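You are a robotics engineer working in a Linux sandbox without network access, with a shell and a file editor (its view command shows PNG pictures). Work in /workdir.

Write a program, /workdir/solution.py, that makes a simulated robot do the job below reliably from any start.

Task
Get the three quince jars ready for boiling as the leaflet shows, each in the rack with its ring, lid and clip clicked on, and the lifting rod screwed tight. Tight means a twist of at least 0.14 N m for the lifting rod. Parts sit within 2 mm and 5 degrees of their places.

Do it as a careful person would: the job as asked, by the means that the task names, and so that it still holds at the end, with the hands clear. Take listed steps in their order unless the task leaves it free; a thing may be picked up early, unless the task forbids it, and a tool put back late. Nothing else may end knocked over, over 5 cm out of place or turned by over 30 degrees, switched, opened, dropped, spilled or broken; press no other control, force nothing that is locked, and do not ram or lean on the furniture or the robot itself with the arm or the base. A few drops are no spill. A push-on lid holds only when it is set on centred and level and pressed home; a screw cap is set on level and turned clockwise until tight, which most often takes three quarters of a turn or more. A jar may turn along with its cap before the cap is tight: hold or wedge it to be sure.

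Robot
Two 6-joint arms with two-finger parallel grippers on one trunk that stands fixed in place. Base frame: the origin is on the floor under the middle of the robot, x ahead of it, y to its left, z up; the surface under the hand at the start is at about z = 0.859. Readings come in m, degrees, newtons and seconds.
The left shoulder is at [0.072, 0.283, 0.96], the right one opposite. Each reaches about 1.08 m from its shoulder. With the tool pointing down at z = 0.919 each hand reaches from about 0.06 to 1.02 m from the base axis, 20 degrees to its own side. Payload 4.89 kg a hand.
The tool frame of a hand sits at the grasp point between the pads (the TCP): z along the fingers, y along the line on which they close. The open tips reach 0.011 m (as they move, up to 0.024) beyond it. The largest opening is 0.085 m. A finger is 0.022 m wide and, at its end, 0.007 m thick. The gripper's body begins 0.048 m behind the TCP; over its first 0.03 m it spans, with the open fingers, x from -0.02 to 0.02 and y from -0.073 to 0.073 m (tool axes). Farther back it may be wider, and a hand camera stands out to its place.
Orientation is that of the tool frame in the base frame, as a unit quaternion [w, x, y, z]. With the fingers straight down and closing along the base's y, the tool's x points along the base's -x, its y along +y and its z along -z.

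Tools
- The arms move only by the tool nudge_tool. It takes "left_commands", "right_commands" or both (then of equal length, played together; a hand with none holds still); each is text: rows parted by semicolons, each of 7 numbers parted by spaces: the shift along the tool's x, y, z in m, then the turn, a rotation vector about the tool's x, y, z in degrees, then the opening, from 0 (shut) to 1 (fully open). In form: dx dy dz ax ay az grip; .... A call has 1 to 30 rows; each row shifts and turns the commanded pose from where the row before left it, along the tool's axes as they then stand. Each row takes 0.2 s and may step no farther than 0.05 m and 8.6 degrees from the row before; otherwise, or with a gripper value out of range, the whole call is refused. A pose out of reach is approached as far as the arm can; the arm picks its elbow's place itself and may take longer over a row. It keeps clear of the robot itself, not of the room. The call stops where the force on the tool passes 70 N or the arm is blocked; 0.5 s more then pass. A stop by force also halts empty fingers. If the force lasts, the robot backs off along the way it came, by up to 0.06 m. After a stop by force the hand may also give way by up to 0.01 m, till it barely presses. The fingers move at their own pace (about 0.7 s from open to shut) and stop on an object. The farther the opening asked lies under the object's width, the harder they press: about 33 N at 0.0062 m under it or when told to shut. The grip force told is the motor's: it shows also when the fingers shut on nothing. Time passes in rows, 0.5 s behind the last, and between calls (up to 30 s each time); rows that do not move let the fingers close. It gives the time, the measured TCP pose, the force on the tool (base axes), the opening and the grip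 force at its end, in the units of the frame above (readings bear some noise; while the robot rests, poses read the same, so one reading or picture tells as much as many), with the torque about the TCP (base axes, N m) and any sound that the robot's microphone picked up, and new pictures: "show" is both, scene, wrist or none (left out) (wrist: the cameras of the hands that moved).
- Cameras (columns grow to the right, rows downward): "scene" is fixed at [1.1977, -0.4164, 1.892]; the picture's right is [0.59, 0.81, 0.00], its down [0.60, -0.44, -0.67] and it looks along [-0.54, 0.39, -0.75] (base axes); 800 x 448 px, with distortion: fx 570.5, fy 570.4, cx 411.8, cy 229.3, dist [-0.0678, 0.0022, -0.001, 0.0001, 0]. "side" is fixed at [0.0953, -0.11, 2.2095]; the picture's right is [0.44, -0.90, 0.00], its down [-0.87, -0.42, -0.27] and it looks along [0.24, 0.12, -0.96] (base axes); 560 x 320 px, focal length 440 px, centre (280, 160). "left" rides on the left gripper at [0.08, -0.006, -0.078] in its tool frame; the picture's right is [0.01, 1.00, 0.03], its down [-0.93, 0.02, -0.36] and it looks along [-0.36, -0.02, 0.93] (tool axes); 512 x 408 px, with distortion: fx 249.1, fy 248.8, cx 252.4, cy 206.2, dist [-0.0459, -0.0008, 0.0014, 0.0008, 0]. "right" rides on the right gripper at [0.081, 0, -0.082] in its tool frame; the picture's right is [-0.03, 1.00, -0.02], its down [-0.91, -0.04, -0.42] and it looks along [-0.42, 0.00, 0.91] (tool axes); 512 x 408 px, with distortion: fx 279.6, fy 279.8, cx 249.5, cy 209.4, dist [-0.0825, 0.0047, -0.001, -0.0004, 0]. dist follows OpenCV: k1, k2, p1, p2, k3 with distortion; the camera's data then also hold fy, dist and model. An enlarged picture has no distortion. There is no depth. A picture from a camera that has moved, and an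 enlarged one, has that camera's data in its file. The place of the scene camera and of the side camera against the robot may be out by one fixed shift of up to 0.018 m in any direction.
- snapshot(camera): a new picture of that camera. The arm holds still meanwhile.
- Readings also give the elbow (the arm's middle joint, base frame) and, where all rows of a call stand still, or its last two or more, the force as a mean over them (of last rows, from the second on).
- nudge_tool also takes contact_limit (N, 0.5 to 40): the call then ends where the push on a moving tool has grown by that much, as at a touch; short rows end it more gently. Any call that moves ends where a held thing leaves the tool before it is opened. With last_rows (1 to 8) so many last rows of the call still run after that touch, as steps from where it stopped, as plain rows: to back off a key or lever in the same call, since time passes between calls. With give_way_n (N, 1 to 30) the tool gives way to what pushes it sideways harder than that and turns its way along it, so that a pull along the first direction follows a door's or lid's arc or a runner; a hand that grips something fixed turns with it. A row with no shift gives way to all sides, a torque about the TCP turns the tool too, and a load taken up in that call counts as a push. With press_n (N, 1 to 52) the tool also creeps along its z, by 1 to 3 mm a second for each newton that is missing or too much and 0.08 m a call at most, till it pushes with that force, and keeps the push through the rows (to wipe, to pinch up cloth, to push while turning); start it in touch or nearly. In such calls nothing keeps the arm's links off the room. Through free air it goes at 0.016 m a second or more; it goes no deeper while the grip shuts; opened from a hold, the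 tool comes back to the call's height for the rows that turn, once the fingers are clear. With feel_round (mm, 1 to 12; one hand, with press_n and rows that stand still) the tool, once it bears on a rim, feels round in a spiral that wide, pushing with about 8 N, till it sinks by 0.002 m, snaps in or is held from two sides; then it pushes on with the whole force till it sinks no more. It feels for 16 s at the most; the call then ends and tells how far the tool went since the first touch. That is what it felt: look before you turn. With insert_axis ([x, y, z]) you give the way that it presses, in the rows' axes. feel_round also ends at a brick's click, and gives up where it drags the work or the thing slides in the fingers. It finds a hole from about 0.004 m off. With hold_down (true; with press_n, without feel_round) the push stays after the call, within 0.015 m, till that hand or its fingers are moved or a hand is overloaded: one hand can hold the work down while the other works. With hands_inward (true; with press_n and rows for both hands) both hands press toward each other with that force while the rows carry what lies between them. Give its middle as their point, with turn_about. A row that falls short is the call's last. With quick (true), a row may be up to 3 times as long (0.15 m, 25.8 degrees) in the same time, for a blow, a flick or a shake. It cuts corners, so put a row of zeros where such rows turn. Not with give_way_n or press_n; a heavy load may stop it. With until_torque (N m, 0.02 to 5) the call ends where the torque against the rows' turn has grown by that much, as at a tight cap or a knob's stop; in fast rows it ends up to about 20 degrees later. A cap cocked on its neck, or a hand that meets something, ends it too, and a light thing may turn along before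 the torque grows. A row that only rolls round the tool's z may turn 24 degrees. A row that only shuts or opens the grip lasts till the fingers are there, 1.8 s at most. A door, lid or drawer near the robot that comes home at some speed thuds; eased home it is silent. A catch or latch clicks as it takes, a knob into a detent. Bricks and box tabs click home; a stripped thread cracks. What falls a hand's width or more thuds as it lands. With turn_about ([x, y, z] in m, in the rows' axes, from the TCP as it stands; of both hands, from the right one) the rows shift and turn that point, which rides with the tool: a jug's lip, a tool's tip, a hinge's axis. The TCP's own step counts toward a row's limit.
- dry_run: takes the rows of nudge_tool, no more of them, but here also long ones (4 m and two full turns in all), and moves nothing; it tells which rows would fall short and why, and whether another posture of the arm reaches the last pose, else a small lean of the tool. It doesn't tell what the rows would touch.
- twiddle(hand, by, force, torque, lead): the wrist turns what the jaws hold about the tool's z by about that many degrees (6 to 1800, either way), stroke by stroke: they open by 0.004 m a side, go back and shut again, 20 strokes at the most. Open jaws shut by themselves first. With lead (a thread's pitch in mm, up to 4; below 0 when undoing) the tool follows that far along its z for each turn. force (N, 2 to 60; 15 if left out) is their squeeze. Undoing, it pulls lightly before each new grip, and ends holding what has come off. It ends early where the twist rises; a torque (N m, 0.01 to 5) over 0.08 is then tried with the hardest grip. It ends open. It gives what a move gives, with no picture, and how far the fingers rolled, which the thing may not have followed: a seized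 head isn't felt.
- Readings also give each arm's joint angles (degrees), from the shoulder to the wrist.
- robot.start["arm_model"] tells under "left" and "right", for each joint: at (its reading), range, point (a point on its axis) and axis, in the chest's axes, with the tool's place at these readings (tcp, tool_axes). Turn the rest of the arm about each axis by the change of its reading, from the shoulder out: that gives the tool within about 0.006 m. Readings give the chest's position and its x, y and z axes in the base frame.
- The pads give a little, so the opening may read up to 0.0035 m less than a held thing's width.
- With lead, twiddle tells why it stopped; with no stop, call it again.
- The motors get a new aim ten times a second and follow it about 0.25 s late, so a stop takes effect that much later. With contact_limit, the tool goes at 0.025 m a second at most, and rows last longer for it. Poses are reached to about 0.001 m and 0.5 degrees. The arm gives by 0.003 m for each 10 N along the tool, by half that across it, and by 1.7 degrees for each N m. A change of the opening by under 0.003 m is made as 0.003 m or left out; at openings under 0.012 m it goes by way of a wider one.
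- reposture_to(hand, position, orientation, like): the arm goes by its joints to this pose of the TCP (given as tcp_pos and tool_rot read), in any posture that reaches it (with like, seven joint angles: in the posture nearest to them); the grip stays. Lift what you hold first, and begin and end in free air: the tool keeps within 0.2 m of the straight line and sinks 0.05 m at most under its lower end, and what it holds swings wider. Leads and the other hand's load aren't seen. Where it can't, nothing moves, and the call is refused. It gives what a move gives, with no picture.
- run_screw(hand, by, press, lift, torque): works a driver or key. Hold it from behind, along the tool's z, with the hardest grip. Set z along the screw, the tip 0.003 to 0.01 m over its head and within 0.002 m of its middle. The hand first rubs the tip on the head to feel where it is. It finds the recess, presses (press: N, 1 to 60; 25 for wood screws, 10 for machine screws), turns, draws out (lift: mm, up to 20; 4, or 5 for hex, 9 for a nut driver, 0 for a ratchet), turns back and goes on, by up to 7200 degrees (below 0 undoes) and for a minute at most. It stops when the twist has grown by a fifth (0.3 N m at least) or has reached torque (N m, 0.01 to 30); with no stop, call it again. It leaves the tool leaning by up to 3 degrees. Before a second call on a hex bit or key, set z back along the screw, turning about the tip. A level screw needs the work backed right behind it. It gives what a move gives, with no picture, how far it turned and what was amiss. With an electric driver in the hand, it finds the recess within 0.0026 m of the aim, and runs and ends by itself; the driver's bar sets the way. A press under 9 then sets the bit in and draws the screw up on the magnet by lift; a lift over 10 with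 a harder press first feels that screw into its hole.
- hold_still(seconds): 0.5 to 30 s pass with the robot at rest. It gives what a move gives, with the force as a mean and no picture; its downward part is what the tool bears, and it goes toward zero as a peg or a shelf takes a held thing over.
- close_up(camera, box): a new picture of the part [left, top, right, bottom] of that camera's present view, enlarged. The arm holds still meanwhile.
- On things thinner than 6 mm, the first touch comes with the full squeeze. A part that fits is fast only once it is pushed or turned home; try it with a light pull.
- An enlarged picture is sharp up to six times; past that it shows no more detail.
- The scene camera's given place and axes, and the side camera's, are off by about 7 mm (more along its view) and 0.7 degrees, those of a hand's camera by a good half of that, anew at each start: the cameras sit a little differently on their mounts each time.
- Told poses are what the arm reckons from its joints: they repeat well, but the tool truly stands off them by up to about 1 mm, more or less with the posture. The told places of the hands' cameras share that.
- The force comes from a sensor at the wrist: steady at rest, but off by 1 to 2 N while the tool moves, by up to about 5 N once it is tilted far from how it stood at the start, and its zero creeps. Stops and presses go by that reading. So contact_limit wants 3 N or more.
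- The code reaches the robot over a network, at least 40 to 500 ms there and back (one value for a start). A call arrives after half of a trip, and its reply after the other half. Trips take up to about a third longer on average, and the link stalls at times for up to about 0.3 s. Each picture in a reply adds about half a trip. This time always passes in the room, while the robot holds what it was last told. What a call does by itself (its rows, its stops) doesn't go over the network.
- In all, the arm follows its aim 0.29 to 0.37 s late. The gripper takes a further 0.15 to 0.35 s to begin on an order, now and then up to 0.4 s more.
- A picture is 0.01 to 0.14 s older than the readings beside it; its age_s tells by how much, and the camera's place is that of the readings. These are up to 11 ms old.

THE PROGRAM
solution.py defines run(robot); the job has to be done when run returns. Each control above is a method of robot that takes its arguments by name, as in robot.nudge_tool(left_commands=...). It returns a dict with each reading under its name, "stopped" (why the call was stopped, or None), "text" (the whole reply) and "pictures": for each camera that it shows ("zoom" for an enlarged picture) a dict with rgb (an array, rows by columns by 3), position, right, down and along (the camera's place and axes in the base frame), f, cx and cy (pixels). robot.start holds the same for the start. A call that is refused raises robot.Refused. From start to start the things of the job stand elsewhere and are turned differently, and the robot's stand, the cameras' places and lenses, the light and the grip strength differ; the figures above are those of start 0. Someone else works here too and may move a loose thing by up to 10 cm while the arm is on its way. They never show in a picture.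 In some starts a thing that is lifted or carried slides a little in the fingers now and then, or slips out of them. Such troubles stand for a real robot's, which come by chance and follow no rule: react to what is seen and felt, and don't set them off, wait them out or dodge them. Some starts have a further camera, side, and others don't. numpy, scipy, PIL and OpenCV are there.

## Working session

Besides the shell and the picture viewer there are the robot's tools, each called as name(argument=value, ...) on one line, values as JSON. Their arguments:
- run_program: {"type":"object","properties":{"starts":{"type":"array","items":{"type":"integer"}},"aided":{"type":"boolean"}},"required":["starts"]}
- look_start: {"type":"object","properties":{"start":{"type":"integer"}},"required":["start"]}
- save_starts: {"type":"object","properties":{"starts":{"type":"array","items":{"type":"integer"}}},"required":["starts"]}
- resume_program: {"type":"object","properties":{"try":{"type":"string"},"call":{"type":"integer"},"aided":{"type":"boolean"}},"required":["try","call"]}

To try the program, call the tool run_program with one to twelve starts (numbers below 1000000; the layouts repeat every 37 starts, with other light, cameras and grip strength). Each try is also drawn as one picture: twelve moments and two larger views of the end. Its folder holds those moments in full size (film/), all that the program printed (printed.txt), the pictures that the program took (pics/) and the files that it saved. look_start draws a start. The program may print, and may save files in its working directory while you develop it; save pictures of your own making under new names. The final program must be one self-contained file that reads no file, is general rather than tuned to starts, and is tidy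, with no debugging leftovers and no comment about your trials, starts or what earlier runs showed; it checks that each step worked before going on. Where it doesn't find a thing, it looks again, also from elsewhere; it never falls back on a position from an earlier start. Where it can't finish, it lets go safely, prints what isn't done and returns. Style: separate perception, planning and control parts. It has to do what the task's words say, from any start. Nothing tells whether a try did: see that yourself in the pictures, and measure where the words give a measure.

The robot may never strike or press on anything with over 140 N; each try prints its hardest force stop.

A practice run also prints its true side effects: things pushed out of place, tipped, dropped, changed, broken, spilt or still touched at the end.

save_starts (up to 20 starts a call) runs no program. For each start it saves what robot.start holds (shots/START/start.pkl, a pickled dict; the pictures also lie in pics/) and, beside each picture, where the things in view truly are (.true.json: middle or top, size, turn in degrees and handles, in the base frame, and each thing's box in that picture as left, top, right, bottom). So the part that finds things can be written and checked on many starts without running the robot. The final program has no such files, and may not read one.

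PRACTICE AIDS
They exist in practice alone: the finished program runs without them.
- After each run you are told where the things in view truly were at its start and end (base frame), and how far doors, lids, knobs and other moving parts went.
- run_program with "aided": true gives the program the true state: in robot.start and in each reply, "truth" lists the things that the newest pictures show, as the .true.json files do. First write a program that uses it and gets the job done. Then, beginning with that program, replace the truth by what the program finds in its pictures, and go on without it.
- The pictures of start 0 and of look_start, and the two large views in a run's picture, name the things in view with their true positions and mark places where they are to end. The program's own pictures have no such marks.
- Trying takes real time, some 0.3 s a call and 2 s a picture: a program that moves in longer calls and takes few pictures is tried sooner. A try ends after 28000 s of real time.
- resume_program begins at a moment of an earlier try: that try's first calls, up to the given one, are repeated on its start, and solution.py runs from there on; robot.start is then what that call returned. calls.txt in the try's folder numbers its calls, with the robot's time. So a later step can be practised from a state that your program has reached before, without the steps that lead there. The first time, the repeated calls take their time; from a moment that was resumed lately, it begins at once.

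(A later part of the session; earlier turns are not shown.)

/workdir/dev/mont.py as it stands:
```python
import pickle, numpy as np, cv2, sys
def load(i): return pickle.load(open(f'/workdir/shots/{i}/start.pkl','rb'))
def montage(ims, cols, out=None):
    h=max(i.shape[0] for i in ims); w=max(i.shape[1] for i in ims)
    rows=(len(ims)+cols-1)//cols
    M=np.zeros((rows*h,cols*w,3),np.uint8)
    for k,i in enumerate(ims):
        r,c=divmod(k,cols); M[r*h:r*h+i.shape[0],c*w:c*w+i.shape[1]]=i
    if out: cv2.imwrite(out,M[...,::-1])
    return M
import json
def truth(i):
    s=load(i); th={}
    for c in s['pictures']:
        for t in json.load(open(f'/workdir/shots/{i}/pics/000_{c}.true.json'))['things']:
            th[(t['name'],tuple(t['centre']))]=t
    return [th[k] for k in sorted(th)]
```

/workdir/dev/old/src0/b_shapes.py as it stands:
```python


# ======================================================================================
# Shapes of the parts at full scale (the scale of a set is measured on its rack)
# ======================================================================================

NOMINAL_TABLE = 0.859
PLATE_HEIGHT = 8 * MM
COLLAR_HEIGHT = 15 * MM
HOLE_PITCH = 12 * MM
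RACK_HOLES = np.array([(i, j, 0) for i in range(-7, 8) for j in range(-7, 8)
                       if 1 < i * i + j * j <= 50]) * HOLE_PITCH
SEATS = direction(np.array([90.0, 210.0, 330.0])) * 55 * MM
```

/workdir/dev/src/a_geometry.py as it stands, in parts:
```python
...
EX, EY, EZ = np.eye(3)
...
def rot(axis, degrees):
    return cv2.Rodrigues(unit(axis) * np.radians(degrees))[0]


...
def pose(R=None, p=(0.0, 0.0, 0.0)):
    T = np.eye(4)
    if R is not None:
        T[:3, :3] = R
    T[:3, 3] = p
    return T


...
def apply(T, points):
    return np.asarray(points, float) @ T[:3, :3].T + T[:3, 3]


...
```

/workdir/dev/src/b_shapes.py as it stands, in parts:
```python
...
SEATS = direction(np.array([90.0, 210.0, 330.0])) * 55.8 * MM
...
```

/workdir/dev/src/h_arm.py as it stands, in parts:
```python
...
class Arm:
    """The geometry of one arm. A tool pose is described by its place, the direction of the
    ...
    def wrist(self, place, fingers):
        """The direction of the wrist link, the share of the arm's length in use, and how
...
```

```bash
cd /workdir && cat > /tmp/a.py <<'E'
import sys; sys.path.insert(0,'/workdir/dev')
from util import *
for i in range(37):
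    st=pickle.load(open(f'/workdir/shots/{i}/start.pkl','rb')); A={h:Arm(st['arm_model'][h],np.array(st['chest position'])) for h in('left','right')}
    t=json.load(open(f'/workdir/shots/{i}/pics/000_scene.true.json'))['things']; r=[x for x in t if x['name']=='bottling rack'][0]; tb=r['foot_top_z'][0]
    T=pose(rot(EZ,r['yaw']),[*r['centre'][:2],tb]); S=apply(T,SEATS*.97); f=lambda h,P,z:max(A[h].wrist(np.array([*p[:2],tb+z]),-EZ)[1] for p in P)
    tab=S+T[:3,1]*.04; P=lambda *n:[x['centre'] for x in t if x['name'] in n]
    v=[f('right',tab,.15),f('right',tab,.11),f('right',S,.18),f('right',[T[:3,3]],.275),f('left',S,.19),f('left',P('bottling jar','spring clip','lifting rod'),.17),f('right',P('rubber ring','glass lid'),.15)]
    if max(v)>.95: print(i,r['centre'][:2],np.array(v),'L on rings',round(f('left',P('rubber ring'),.15),3))
print(st['arm_model']['left']['range'])
E
python3 /tmp/a.py
```

```text
2 [0.617, 0.106] [0.974 0.957 0.946 0.948 0.8   0.789 0.789] L on rings 1.021
3 [0.63, 0.146] [1.026 1.009 0.997 0.995 0.811 0.905 0.921] L on rings 1.084
11 [0.729, -0.001] [0.996 0.98  0.968 0.968 0.971 0.961 0.846] L on rings 1.192
16 [0.645, 0.112] [0.914 0.897 0.968 0.971 0.835 0.89  0.909] L on rings 1.081
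20 [0.652, 0.064] [0.97  0.953 0.943 0.946 0.858 0.827 0.784] L on rings 1.104
22 [0.625, -0.026] [0.872 0.853 0.855 0.876 0.904 0.983 0.808] L on rings 1.169
24 [0.702, -0.051] [0.882 0.863 0.926 0.926 0.969 0.949 0.806] L on rings 1.199
26 [0.707, 0.122] [1.031 1.015 1.016 1.033 0.898 0.886 0.922] L on rings 1.095
27 [0.578, 0.169] [0.984 0.967 0.963 0.973 0.747 0.813 0.853] L on rings 0.974
30 [0.733, 0.046] [0.99  0.974 0.99  1.002 0.958 0.923 0.875] L on rings 1.166
33 [0.702, 0.094] [0.973 0.956 1.013 1.005 0.876 0.867 0.883] L on rings 1.133
[[-170.0, 170.0], [-95.0, 112.0], [0.0, 0.0], [2.0, 164.0], [-66.0, 273.0], [-170.0, 170.0], [-175.0, 175.0]]
```

```bash
cd /workdir && ls dev dev/src runs && wc -l dev/src/*.py
```

```text
dev:
build.sh
dbg.py
ed.py
exp8.py
exp9.py
lg.sh
m.py
mont.py
old
plan_view.py
rec.py
src
t_cands.py
t_mod.py
t_near.py
t_near_sum.py
t_rz.py
t_search.py
t_seated.py
t_v.py
util.py

dev/src:
a_geometry.py
b_shapes.py
c_view.py
d_rack.py
e_fit.py
h_arm.py
i_plan.py
k_hand.py
m_lookout.py
n_job.py

runs:
003_start0
004_start15
004_start22
005_start15
006_start29
007_start29
008_start29
009_start29
010_start29
011_start29
012_start14
012_start15
012_start18
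012_start2
012_start25
012_start32
012_start36
012_start6
013_start37
013_start39
013_start43
013_start45
013_start51
013_start52
013_start55
013_start58
013_start62
013_start64
013_start69
013_start73
014_start0
014_start29
015_start29
016_start0
016_start2
016_start29
017_start0
017_start15
017_start2
017_start29
  108 dev/src/a_geometry.py
  249 dev/src/b_shapes.py
  131 dev/src/c_view.py
  154 dev/src/d_rack.py
  223 dev/src/e_fit.py
   51 dev/src/h_arm.py
  162 dev/src/i_plan.py
  181 dev/src/k_hand.py
  239 dev/src/m_lookout.py
  249 dev/src/n_job.py
 1747 total
```

```bash
cd /workdir && cat dev/src/a_geometry.py dev/src/b_shapes.py
```

```text
import itertools
from dataclasses import dataclass
from functools import cached_property

import cv2
import numpy as np
from scipy import ndimage
from scipy.optimize import least_squares
from scipy.spatial import cKDTree
from scipy.spatial.transform import Rotation

# ======================================================================================
# Geometry: poses are 4 x 4 matrices, lengths are in metres and angles in degrees
# ======================================================================================

MM = 1e-3
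EX, EY, EZ = np.eye(3)
DOWN = np.diag([-1.0, 1.0, -1.0])


def unit(v):
    v = np.asarray(v, float)
    return v / np.maximum(np.linalg.norm(v, axis=-1, keepdims=True), 1e-12)


def norm(v):
    return np.linalg.norm(v, axis=-1)


def rot(axis, degrees):
    return cv2.Rodrigues(unit(axis) * np.radians(degrees))[0]


def rotvec(R):
    return Rotation.from_matrix(R).as_rotvec(degrees=True)


def pose(R=None, p=(0.0, 0.0, 0.0)):
    T = np.eye(4)
    if R is not None:
        T[:3, :3] = R
    T[:3, 3] = p
    return T


def small_pose(x):
    """The pose for a shift x[:3] and a rotation vector x[3:] in radians."""
    return pose(cv2.Rodrigues(np.array(x[3:6], float))[0], x[:3])


def inverse(T):
    return pose(T[:3, :3].T, -T[:3, :3].T @ T[:3, 3])


def apply(T, points):
    return np.asarray(points, float) @ T[:3, :3].T + T[:3, 3]


def shifted(T, by):
    return pose(T[:3, :3], T[:3, 3] + by)


def turned(T, R, about):
    return pose(R @ T[:3, :3], about + R @ (T[:3, 3] - about))


def backed(T, by):
    """The pose drawn back along its own z axis."""
    return shifted(T, -by * T[:3, 2])


def apart(a, b, points):
    """How far the points move at most between two poses."""
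    return norm(apply(a, points) - apply(b, points)).max()


def axes(z, x=None, y=None):
    """The rotation with this z axis whose x (or y) axis is nearest to the one given."""
    z = unit(z)
    if y is not None:
        x = np.cross(y, z)
    elif x is None:
        x = EX if abs(z[0]) < 0.9 else EY
    y = unit(np.cross(z, x))
    return np.column_stack([np.cross(y, z), y, z])


def heading(v):
    return np.degrees(np.arctan2(v[1], v[0]))


def direction(degrees):
    a = np.radians(degrees)
    return np.stack([np.cos(a), np.sin(a), 0 * a], -1)


def angle_between(a, b):
    return np.degrees(np.arccos(np.clip(unit(a) @ unit(b), -1, 1)))


def wrap(degrees, period=360.0):
    return (degrees + period / 2) % period - period / 2


def circle(radius, z=0.0, n=48):
    return direction(np.arange(n) * 360.0 / n) * radius + EZ * z


# ======================================================================================
# Shapes: the gripper, and the parts at full scale (a set's scale is measured on its rack)
# ======================================================================================

NOMINAL_TABLE = 0.859
FULL_OPENING = 0.085
BOARD_HEIGHT = 12 * MM
PLATE_HEIGHT = 8 * MM
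COLLAR_HEIGHT = 15 * MM
HOLE_PITCH = 12 * MM
RACK_HOLES = np.array([(i, j, 0) for i in range(-7, 8) for j in range(-7, 8)
                       if 1 < i * i + j * j <= 50]) * HOLE_PITCH
SEATS = direction(np.array([90.0, 210.0, 330.0])) * 55.8 * MM


def tip_reach(width):
    """How far the finger tips lie beyond the TCP at this opening."""
    return np.sqrt(0.05749 ** 2 - (width / 2 - 0.0055) ** 2) - 0.0333


def gripper_boxes(width):
    """Boxes (low and high corner) that cover the hand; the last two are camera and wrist."""
    gap, tip = width / 2 / MM, tip_reach(width) / MM
    finger = [(11, gap, gap + 7.5, tip), (11, gap, gap + 13, tip - 4),
              (14, gap, gap + 22, tip - 30), (20, gap - 8, gap + 32, tip - 40),
              (20, gap - 20, max(gap + 32, 48), tip - 55)]
    boxes = [[(-x, a, -300), (x, b, z)] for x, inner, outer, z in finger
             for a, b in ((inner, outer), (-outer, -inner))]
    boxes += [[(a, -y, -300), (b, y, z)] for a, b, y, z in
              [(-20, 20, 66, -50), (-57, 38, 43, -78), (0, 104, 20, -78), (-60, 60, 60, -190)]]
    return np.array(boxes) * MM


def box_cloud(boxes):
    """Points spread over the boxes, the closer together the nearer the finger tips."""
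    shares = np.array(list(itertools.product((0, 0.5, 1), (0, 0.5, 1), 1 - np.linspace(0, 1, 7) ** 2)))
    return (boxes[:, None, 0] + shares * (boxes[:, None, 1] - boxes[:, None, 0])).reshape(-1, 3)


def clearance(T, boxes, points, ample=0.04):
    """The signed distance between the points and the boxes at pose T, up to an ample one."""
    points = apply(inverse(T), points)
    points = points[((points > boxes[:, 0].min(0) - ample) & (points < boxes[:, 1].max(0) + ample)).all(1)]
    out = np.maximum(boxes[:, None, 0] - points, points - boxes[:, None, 1])
    return (norm(np.maximum(out, 0)) + np.minimum(out.max(-1), 0)).min(initial=ample)


def walk(corners, spacing):
    """Evenly spaced points along a chain of straight pieces, and its direction at them."""
    pieces = np.diff(corners, axis=0)
    ends = np.cumsum(norm(pieces))
    count = max(int(ends[-1] / spacing), 1)
    along = (np.arange(count) + 0.5) * ends[-1] / count
    piece = np.searchsorted(ends, along)
    return corners[piece + 1] - unit(pieces[piece]) * (ends[piece] - along)[:, None], unit(pieces[piece])


class Turned:
    """A solid of revolution about z. `profile` is its outer line and `rims` are the circles that
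    show on it, both as (radius, z); `inner_rims` show through its glass."""

    round = True

    def __init__(self, scale, profile, rims, inner_rims=()):
        self.profile = np.array(profile) * MM * scale
        self.flank, self.slope = walk(self.profile, 2.5 * MM)
        circles = [circle(r * MM * scale, z * MM * scale, int(1.6 * r) + 6)
                   for r, z in (*rims, *inner_rims)]
        self.points = np.vstack(circles)
        self.clear = np.arange(len(self.points)) >= sum(map(len, circles[:len(rims)]))
        self.cloud = np.vstack([circle(r, z, int(1.5 * r / MM) + 4) for r, z in (*self.profile, *self.flank)])
        self.middle = EZ * self.profile[-1, 1] / 2

    def outline(self, eye):
        """The points and directions of the edges that show from there."""
        (r, z), (dr, dz) = self.flank.T, self.slope.T
        cosine = (r + dr / np.maximum(dz, 1e-6) * (eye[2] - z)) / max(norm(eye[:2]), 1e-6)
        shows = np.abs(cosine) < 0.97
        spread = np.degrees(np.arccos(cosine[shows]))
        outward = direction(heading(eye) + np.r_[spread, -spread])
        r, z, dr, dz = (np.tile(v[shows], 2)[:, None] for v in (r, z, dr, dz))
        points = np.vstack([self.points, outward * r + EZ * z])
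        tangents = np.vstack([unit(np.cross(EZ, self.points)), outward * dr + EZ * dz])
        way = points + unit(eye - points) * np.geomspace(2 * MM, 0.14, 20)[:, None, None]
        wall = np.interp(way[..., 2], self.profile[:, 1], self.profile[:, 0], 0, 0)
        shows = (norm(way[..., :2]) > wall - 0.4 * MM).all(0)
        shows[:len(self.clear)] |= self.clear
        return points[shows], tangents[shows]


class Extruded:
    """A flat figure drawn out between two heights, then turned by R. Its `loops` run with the
    material on their left. Unless it is `shiny`, only its silhouette shows."""

    round = False

    def __init__(self, scale, loops, heights, R=np.eye(3), shiny=False):
        loops = [np.c_[loop, np.zeros(len(loop))] * MM * scale for loop in loops]
        self.heights, self.R, self.shiny = np.array(heights) * MM * scale, R, shiny
        self.starts = np.vstack(loops)
        self.sides = np.vstack([np.roll(loop, -1, 0) - loop for loop in loops])
        before = np.vstack([loop - np.roll(loop, 1, 0) for loop in loops])
        sharp = (unit(before) * unit(self.sides)).sum(1) < 0.8
        line, along = (np.vstack(v) for v in
                       zip(*(walk(np.vstack([loop, loop[0]]), 2.5 * MM) for loop in loops)))
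        groups = [(line + EZ * z, along, np.cross(along, EZ)) for z in self.heights]
        outward = unit(np.cross(unit(before) + unit(self.sides), EZ))[sharp]
        for z in np.arange(self.heights[0] + 3.5 * MM, self.heights[1] - MM, 4.5 * MM):
            groups.append((self.starts[sharp] + EZ * z, 0 * outward + EZ, outward))
        self.points, self.tangents, self.outward = (np.vstack(v) for v in zip(*groups))
        self.cloud = self.points @ R.T
        self.middle = (self.cloud.min(0) + self.cloud.max(0)) / 2

    def outline(self, eye):
        """The points and directions of the edges that show from there."""
        def cross(a, b):
            return a[..., 0] * b[..., 1] - a[..., 1] * b[..., 0]

        sight = (eye @ self.R - self.points)[:, None]
        offset = self.starts - (self.points + self.outward * 0.02 * MM)[:, None]
        slant = cross(sight, self.sides) + 1e-15
        way, share = cross(offset, self.sides) / slant, cross(offset, sight) / slant
        z = self.points[:, 2:] + way * sight[..., 2]
        shows = ~((way > 0) & (share >= 0) & (share <= 1)
                  & (z > self.heights[0]) & (z < self.heights[1])).any(1)
        if not self.shiny:
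            near_face = (self.points[:, 2] - self.heights.mean()) * sight[:, 0, 2] > 0
            shows &= ~near_face | ((self.outward * sight[:, 0]).sum(1) < 0)
        return self.cloud[shows], self.tangents[shows] @ self.R.T


@dataclass
class Grip:
    """A way to hold a part. T is the TCP in the part's frame, and `gaps` are the rooms that may
    be left between each pad and the part on the way in, the best first."""

    T: np.ndarray
    width: float
    cost: float
    placing: bool
    gaps: np.ndarray


@dataclass(eq=False)
class Part:
    """A kind of part. It lies about as one of `rests`. Its `swatch` points differ from their
    surroundings by one unit of `tint`, which weighs logarithmic red, green and blue. Fitted,
    its origin is `seat` over the rack's plate, and from `entry` higher it is clear to move.
    It looks the same again after a turn by `period`."""

    name: str
    shape: object
    rests: list
    grips: list
    seat: float
    entry: float
    swatch: np.ndarray = None
    tint: tuple = None
    period: float = 1.0

    @property
    def radius(self):
        return norm(self.shape.cloud - self.shape.middle).max()

    def middle(self, T):
        return apply(T, self.shape.middle)


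def grips(scale, centre, closing, approach, width, depth, cost=0.0, placing=False, gaps=(8, 5, 2.5)):
    """The two grips that close on the centre with the finger tips `depth` beyond it (in mm)."""
    width *= MM * scale
    place = (centre + approach * depth) * MM * scale - approach * tip_reach(width)
    return [Grip(pose(axes(approach, y=side * closing), place), width, cost, placing,
                 np.array(gaps) * MM) for side in (1, -1)]


def round_grips(scale, z, lean, width, depth, cost=0.0):
    """Grips all round a turned part, coming in at `lean` from its top."""
    return [grip for closing in direction(np.arange(0, 360 if lean else 180, 15))
            for grip in grips(scale, EZ * z, closing, rot(closing, lean) @ -EZ, width, depth, cost,
                              placing=not lean)]


def spun(turns, step, span=360):
    return [rot(EZ, yaw) @ R for R in turns for yaw in range(0, span, step)]


def jar(scale):
    shape = Turned(scale, [(25, 0), (27, 2), (27, 50), (24.5, 54.5), (27, 58), (27, 63.5), (21, 63.6),
                           (21, 71.5), (20, 73)], [(27, 63.5), (26.3, 1)], [(18, 69)])
    holds = round_grips(scale, 50, 0, 54, 8) + round_grips(scale, 14, 150, 54, 8, 1)
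    for lean in (70, 90, 110):
        holds += round_grips(scale, 20, lean, 54, 9, 1)
    return Part("jar", shape, [np.eye(3)] + spun([rot(EY, 15)], 45) + spun([rot(EY, 90)], 10), holds,
                0.0, 17 * MM, np.vstack([circle(0.012, z, 8) for z in (0.02, 0.035, 0.05)]), (-5, 10, -5))


def ring(scale):
    rim = direction(np.linspace(12, 348, 37))[:, :2] * 27
    tab = [(36.5, -4.9), (38.5, -3), (38.5, 3), (36.5, 4.9)]
    shape = Extruded(scale, [np.vstack([rim, tab]), circle(21.3, n=36)[::-1, :2]], (0, 3), rot(EZ, 90))
    holds = [grips(scale, EY * (29 + 11 / scale), direction(180 + twist), -EZ, 11, 0, abs(twist) / 4,
                   placing=True, gaps=(2.2 + abs(twist) / 8,))[0] for twist in (0, -4, 4, -8, 8)]
    return Part("ring", shape, spun([np.eye(3)] + spun([rot(EY, 22)], 60), 15), holds,
                63.6 * MM * scale, 11 * MM, circle(0.024, 0.003, 24) * scale, (2.5, -2.5, 0), 360)


def lid(scale):
    shape = Turned(scale, [(27, 0), (27, 12.4), (25.5, 14)], [(27, 0)], [(26.8, 12.5), (21.7, 8.2)])
    holds = round_grips(scale, 7, 0, 54, 4) + round_grips(scale, 7, 0, 54, 1, 0.8)
    return Part("lid", shape, [np.eye(3)] + spun([rot(EY, 18)], 45), holds, 66.6 * MM * scale, 8 * MM,
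                np.vstack([circle(r, 0.01, 12) for r in (0.01, 0.017)]), (-4, 8, -4))


def clip(scale):
    half = np.array([(31, -28.5), (26.5, -25.2), (29.2, -21.8), (29.2, -2.5), (27, 0), (15, 0),
                     (11, 11.2)])
    line = np.vstack([half, half[::-1] * [-1, 1]])
    outward = unit(np.diff(line, axis=0))[:, ::-1] * [1, -1]
    mitre = np.vstack([outward[0], outward]) + np.vstack([outward, outward[-1]])
    mitre /= (mitre ** 2).sum(1, keepdims=True)
    shape = Extruded(scale, [np.vstack([line + mitre, (line - mitre)[::-1]])], (-6, 6), rot(EX, 90), True)
    holds = grips(scale, EZ * 11, EY, -EZ, 12, 8, placing=True, gaps=(7, 4))
    for side, depth in itertools.product((EY, -EY), (4.5, 2, -0.5)):
        shallow = (4.5 - depth) / 4
        for lean in (-20, 0, 20):
            holds += grips(scale, EZ * -11, EX, rot(EX, lean) @ side, 62.6, depth, 1 + shallow + abs(lean) / 40)
        for x in (-28.6, 28.6):
            holds += grips(scale, EX * x - EZ * 19, EX, side, 5.3, depth, 2.5 + shallow, gaps=(6, 3))
    for lean in (-148, -130, 130, 148):
        holds += grips(scale, EZ * -24, EX, rot(EX, lean) @ -EZ, 62.6, 8, 2)
    on_side = rot(EX, 90)
    rests = (spun([on_side] + [rot(direction(a), 18) @ on_side for a in range(0, 360, 90)], 10)
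             + spun([np.eye(3), rot(EX, 180)], 10, 180)
             + spun([rot(EX, 50), rot(EX, 140), rot(EY, 25), rot(EY, 150)], 15))
    return Part("clip", shape, rests, holds, 81.2 * MM * scale, 31 * MM, period=180)


def rod(scale):
    shape = Turned(scale, [(7.5, 0), (7.5, 14), (5, 19), (5, 112), (10.6, 112.1), (9.3, 120.5),
                           (14, 121), (16, 124), (16, 140.5), (14.6, 143.3), (11, 145)],
                   [(7.5, 0), (5, 112), (12.5, 144.5)])
    holds = round_grips(scale, 133, 0, 32, 8)
    for z, lean, depth in itertools.product((34, 50, 66, 82, 96), (70, 90, 110), (7, 4, 2)):
        holds += round_grips(scale, z, lean, 10, depth, 1 + abs(z - 70) / 40 + (7 - depth) / 5)
    return Part("rod", shape, [np.eye(3)] + spun([rot(EY, t) for t in (80, 86, 92)], 4), holds,
                11.5 * MM * scale, 13 * MM, circle(0.008, 0.133, 12) * scale, (-1, -1, -1))
```

```bash
cd /workdir && cat dev/src/c_view.py dev/src/d_rack.py
```

```text
# ======================================================================================
# Perception: pictures, and the points in space that several of them agree on
# ======================================================================================

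FAINT_EDGE = 0.035


class View:
    """A picture without distortion. `fix` corrects the camera pose that the robot tells, and
    `blockers` are the poses and boxes of the hands."""

    def __init__(self, picture, fix=np.eye(4), blockers=()):
        self.rgb = np.ascontiguousarray(picture["rgb"])
        frame = np.column_stack([picture["right"], picture["down"], picture["along"]])
        self.told = pose(Rotation.from_matrix(frame).as_matrix(), picture["position"])
        self.T = self.told @ fix
        self.f = np.array([picture["f"], picture.get("fy", picture["f"])], float)
        self.centre = np.array([picture["cx"], picture["cy"]], float) - 0.5
        self.size = np.array(self.rgb.shape[1::-1])
        self.blockers = blockers

    @property
    def eye(self):
        return self.T[:3, 3]

    def project(self, points, T=None):
        q = apply(inverse(self.T if T is None else T), points)
        return q[..., :2] / np.maximum(q[..., 2:], 1e-4) * self.f + self.centre

    def rays(self, pixels):
        """The steps from the eye through the pixels, each to a depth of one."""
        return ((pixels - self.centre) / self.f) @ self.T[:3, :2].T + self.T[:3, 2]

    def on_plane(self, pixels, z):
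        rays = self.rays(pixels)
        return self.eye + rays * ((z - self.eye[2]) / np.minimum(rays[..., 2], -1e-3))[..., None]

    def inside(self, pixels, margin=1):
        return ((pixels >= margin) & (pixels <= self.size - 1 - margin)).all(-1)

    def pixel_size(self, point):
        """The length that one pixel covers at this point."""
        return max((point - self.eye) @ self.T[:3, 2], 0.02) / self.f[0]

    def warp(self, image, origin, column_step, row_step, size):
        """The image as it shows on a flat grid in space."""
        K = np.array([[self.f[0], 0, self.centre[0]], [0, self.f[1], self.centre[1]], [0, 0, 1]])
        H = K @ self.T[:3, :3].T @ np.column_stack([column_step, row_step, origin - self.eye])
        return cv2.warpPerspective(image, H, tuple(int(n) for n in size),
                                   flags=cv2.INTER_LINEAR | cv2.WARP_INVERSE_MAP)

    def hidden(self, points, margin=1.5 * MM):
        """Which of the points lie behind a hand."""
        hidden = np.zeros(len(points), bool)
        for T, boxes in self.blockers:
            eye = apply(inverse(T), self.eye)
            sight = apply(inverse(T), points) - eye + 1e-9
            for low, high in boxes:
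                a, b = (low - margin - eye) / sight, (high + margin - eye) / sight
                enter, leave = np.minimum(a, b).max(1), np.maximum(a, b).min(1)
                hidden |= (enter < leave) & (enter < 1) & (leave > 0)
        return hidden

    @cached_property
    def free(self):
        """Mask of the pixels that show no hand."""
        u, v = np.meshgrid(*(np.linspace(0, n - 1, 64) for n in self.size))
        free = ~self.hidden(self.eye + self.rays(np.c_[u.ravel(), v.ravel()]))
        free = cv2.erode(free.reshape(u.shape).astype(np.uint8), np.ones((2, 2)))
        return cv2.resize(free, tuple(self.size), interpolation=cv2.INTER_NEAREST)

    def levels(self, blur):
        """Logarithmic brightness, in which contrast does not depend on the light."""
        return np.log(cv2.GaussianBlur(self.rgb.astype(np.float32), (0, 0), blur) + 20)

    @cached_property
    def edges(self):
        return edge_field(self.rgb, 0.8)


def edge_field(rgb, blur):
    """Squared colour contrast at each pixel, as a vector at twice the angle of its normal."""
    smooth = cv2.GaussianBlur(rgb.astype(np.float32), (0, 0), blur)
    faint = (cv2.blur(smooth, (15, 15)) + 20) * (32 * FAINT_EDGE)
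    gx, gy = cv2.Scharr(smooth, -1, 1, 0) / faint, cv2.Scharr(smooth, -1, 0, 1) / faint
    return cv2.merge([cv2.transform(v, np.ones((1, 3))) for v in (gx * gx - gy * gy, 2 * gx * gy)])


def sample(image, pixels):
    """The image at a two-dimensional array of places."""
    return cv2.remap(image, pixels.astype(np.float32), None, cv2.INTER_LINEAR)


def stereo_points(view, others, near, far):
    """The edges in a view, placed in space where two neighbouring views agree on their depth."""
    def texture(v):
        return (v.levels(1.2) - v.levels(5.0)) * v.free[..., None]

    def window(a, b):
        return cv2.blur(cv2.transform(a * b, np.ones((1, 3))), (5, 5))

    own = np.ascontiguousarray(texture(view)[::2, ::2])
    shades = np.clip((view.levels(1.2)[::2, ::2] - 3) * 95, 0, 255).astype(np.uint8)
    edge = (cv2.Canny(shades, 14, 26) > 0) & (cv2.erode(view.free, np.ones((9, 9)))[::2, ::2] > 0)
    baseline = max(norm(v.eye - view.eye) for v in others)
    nearness = np.arange(-0.05, 1 / near, 1.5 / (view.f[0] * baseline))
    corner, right, below = view.rays(np.array([[0, 0], [2, 0], [0, 2]]))
    match = np.ones((len(nearness), edge.sum()), np.float32)
    own_energy = window(own, own)[edge]
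    for other in others:
        theirs = texture(other)
        for i, k in enumerate(nearness):
            seen = other.warp(theirs, view.eye + corner / k, (right - corner) / k,
                              (below - corner) / k, edge.shape[::-1])
            energy = window(seen, seen)[edge]
            scale = 0.5 * np.sqrt(np.abs(own_energy * energy)) + 0.25 * (own_energy + energy)
            match[i] = np.minimum(match[i], window(own, seen)[edge] / (scale + 5e-5))
    column = np.arange(match.shape[1])
    best = np.clip(match.argmax(0), 1, len(nearness) - 2)
    before, peak, after = (match[best + i, column] for i in (-1, 0, 1))
    rival = np.where(np.abs(np.arange(len(nearness))[:, None] - best) > 4, match, -1).max(0)
    sure = (peak > 0.7) & (1 - rival > 2.0 * (1 - peak)) & (peak >= np.maximum(before, after))
    between = 0.5 * (after - before) / np.maximum(2 * peak - before - after, 1e-6)
    depth = 1 / np.interp(best + between, np.arange(len(nearness)), nearness)
    sure &= (depth > 0) & (depth < far)
    pixels = np.argwhere(edge)[:, ::-1] * 2
    company = np.c_[pixels / 2, (best + between) * 2][sure]
    crowded = cKDTree(company).query_ball_point(company, 6, return_length=True) >= 7
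    return (view.eye + view.rays(pixels) * depth[:, None])[sure][crowded]


# ======================================================================================
# Perception: the rack, whose grid of holes also calibrates the hand cameras
# ======================================================================================

@dataclass
class Rack:
    """T lies in the middle of the plate's top face; `filled` lists the seats with a jar."""

    T: np.ndarray
    scale: float
    filled: tuple = ()

    @property
    def centre(self):
        return self.T[:3, 3]

    @property
    def table(self):
        return self.T[2, 3] - PLATE_HEIGHT * self.scale

    def sight_gaps(self, eye):
        """How far the line of sight to each hole stays from the collars and jars."""
        sight = apply(inverse(self.T), eye) / self.scale - RACK_HOLES
        heights = np.r_[np.linspace(0, COLLAR_HEIGHT, 5), np.linspace(25, 80, 6) * MM]
        through = RACK_HOLES[:, :2] + sight[:, :2] / sight[:, 2:] * heights[:, None, None]
        reach = norm(through[:, :, None] - SEATS[:, :2])
        collars = np.abs(reach[:5] - 29.3 * MM).min((0, 2)) - 1.7 * MM
        return np.minimum(collars, reach[..., list(self.filled)].min((0, 2), initial=1) - 27 * MM)


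def dark_dots(view, radius_px):
    """Centres of the round dark spots of about this radius."""
    level = np.log(view.rgb.astype(np.float32).mean(2) + 12)
    r = cv2.GaussianBlur(level, (0, 0), radius_px) - cv2.GaussianBlur(level, (0, 0), radius_px / 2)
    peak = (r == cv2.dilate(r, np.ones((5, 5)))) & (r > 0.06)
    y, x = np.array(np.nonzero(peak[2:-2, 2:-2])) + 2
    gx, gy = (r[y, x + 1] - r[y, x - 1]) / 2, (r[y + 1, x] - r[y - 1, x]) / 2
    xx, yy = r[y, x + 1] + r[y, x - 1] - 2 * r[y, x], r[y + 1, x] + r[y - 1, x] - 2 * r[y, x]
    xy = (r[y + 1, x + 1] + r[y - 1, x - 1] - r[y + 1, x - 1] - r[y - 1, x + 1]) / 4
    det = np.maximum(xx * yy - xy * xy, 1e-12)
    centres = np.c_[x - (yy * gx - xy * gy) / det, y - (xx * gy - xy * gx) / det]
    return centres[det > 0.17 * (xx + yy) ** 2]


def lattice_members(points, pitch):
    """Indices of the biggest patch of points that have square-grid neighbours."""
    gap, near = cKDTree(points).query(points, 5)
    step = points[near[:, 1:]] - points[:, None]
    good = np.abs(gap[:, 1:] / pitch - 1) < 0.16
    square = np.abs((np.exp(4j * np.arctan2(step[..., 1], step[..., 0])) * good).sum(1))
    members = np.nonzero(square > 1.9)[0]
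    if len(members) < 12:
        return members
    patches = cKDTree(points[members]).query_ball_point(points[members], 8 * pitch)
    return members[max(patches, key=len)]


def spot_rack(view, z, filled=()):
    """The rack as it appears in one view if its plate is at height z, or None."""
    pixel = view.pixel_size(view.on_plane(view.size / 2, z))
    dots = dark_dots(view, max(2.4 * MM / pixel, 1.5))
    if len(dots) < 25:
        return None
    points = view.on_plane(dots, z)[:, :2]
    patch = points[lattice_members(points, 0.965 * HOLE_PITCH)]
    if len(patch) < 20:
        return None
    middle = patch.mean(0)
    turns, pitches = np.meshgrid(np.arange(0, 90, 0.5), np.arange(0.82, 1.12, 0.005) * HOLE_PITCH)
    waves = [np.exp(2j * np.pi * (direction(turns + a)[..., :2] / pitches[..., None])
                    @ (patch - middle).T).mean(-1) for a in (0, 90)]
    best = np.unravel_index(np.argmax(np.abs(waves[0]) + np.abs(waves[1])), turns.shape)
    turn, pitch = turns[best], pitches[best]
    frame = rot(EZ, turn)[:2, :2]
    origin = middle + frame @ [np.angle(w[best]) for w in waves] * pitch / (2 * np.pi)
    grid = (points - origin) @ frame / pitch
    grid = grid[(norm(grid - np.round(grid)) < 0.2) & (np.abs(grid).max(1) < 15)]
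    seen = np.zeros((32, 32), bool)
    seen[tuple(np.round(grid).astype(int).T)] = True
    ranked = [(10, None), (10, None)]
    for i, j, quarter in itertools.product(range(-5, 6), range(-5, 6), range(4)):
        cells = (RACK_HOLES / HOLE_PITCH @ rot(EZ, 90 * quarter).T)[:, :2] + [i, j]
        found = seen[tuple(np.round(cells).astype(int).T)]
        T = pose(rot(EZ, turn + 90 * quarter), [*(origin + frame @ [i, j] * pitch), z])
        if found.sum() > 0.5 * len(patch):
            rack = Rack(T, pitch / HOLE_PITCH, filled)
            gaps = rack.sight_gaps(view.eye)
            ranked.append(((found & (gaps > -0.5 * MM)).sum() - (~found & (gaps > 2 * MM)).sum(), rack))
    ranked.sort(key=lambda entry: -entry[0])
    return ranked[0][1] if ranked[0][0] > ranked[1][0] + 7 else None


def match_holes(view, rack):
    """Pairs the holes of a rack that stands about there with the spots in the picture."""
    holes = RACK_HOLES[rack.sight_gaps(view.eye) > 2 * MM]
    pixel = view.pixel_size(rack.centre)
    dots = dark_dots(view, max(2.4 * MM / pixel, 1.5))
    if len(dots) < 8:
        return holes[:0], dots[:0]
    expected = view.project(apply(rack.T, holes * rack.scale))
    gap, nearest = cKDTree(dots).query(expected)
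    keep = gap < 4.5 * MM / pixel
    for limit in (2.0, 1.0, 0.6):
        if keep.sum() < 8:
            return holes[:0], dots[:0]
        basis = np.c_[expected, np.ones(len(expected))]
        trend = np.linalg.lstsq(basis[keep], dots[nearest[keep]], rcond=None)[0]
        gap, nearest = cKDTree(dots).query(basis @ trend)
        keep = gap < limit * MM / pixel
    return holes[keep], dots[nearest[keep]]


def fit_rack(views, guesses, rack, calibrating):
    """Fits the level rack to the holes in the views, and with it, when calibrating, its scale
    and the correction of the camera. Returns the rack, that correction and the views that fit."""
    sightings = [(view, *match_holes(view, guess)) for view, guess in zip(views, guesses) if guess]
    sightings = [entry for entry in sightings if len(entry[1]) >= 8]
    if not sightings:
        return rack, np.eye(4), 0

    def unpack(x):
        x = np.r_[x, np.zeros(11 - len(x))]
        T = rack.T @ small_pose([*x[:3], 0, 0, x[3]])
        return Rack(T, rack.scale + x[4], rack.filled), small_pose(x[5:])

    def misses(x):
        fitted, fix = unpack(x)
        return [(view.project(apply(fitted.T, holes * fitted.scale), view.T @ fix) - dots)
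                * view.pixel_size(rack.centre) / MM for view, holes, dots in sightings]

    x = least_squares(lambda x: np.r_[np.concatenate(misses(x)).ravel(), x[5:] / 0.03],
                      np.zeros(11 if calibrating else 4), loss="soft_l1", f_scale=0.3,
                      x_scale="jac").x
    return *unpack(x), sum(np.median(norm(miss)) < 1.0 for miss in misses(x))


def refit_rack(view, guess, known):
    """The rack of known size as this view has it near the guess, or None."""
    rack, _, fitting = fit_rack([view], [guess], Rack(guess.T, known.scale, known.filled), False)
    return rack if fitting else None


def calibrate(views, z):
    """The rack and the correction of the camera that took these views of it, or None."""
    guesses = [spot_rack(view, z) for view in views]
    if sum(guess is not None for guess in guesses) < 3:
        return None
    rack, fix, _ = fit_rack(views, guesses, next(guess for guess in guesses if guess), True)
    for view in views:
        view.T = view.T @ fix
    rack, finer, fitting = fit_rack(views, [rack] * len(views), rack, True)
    return (rack, fix @ finer) if fitting >= max(len(views) - 1, 4) else None
```

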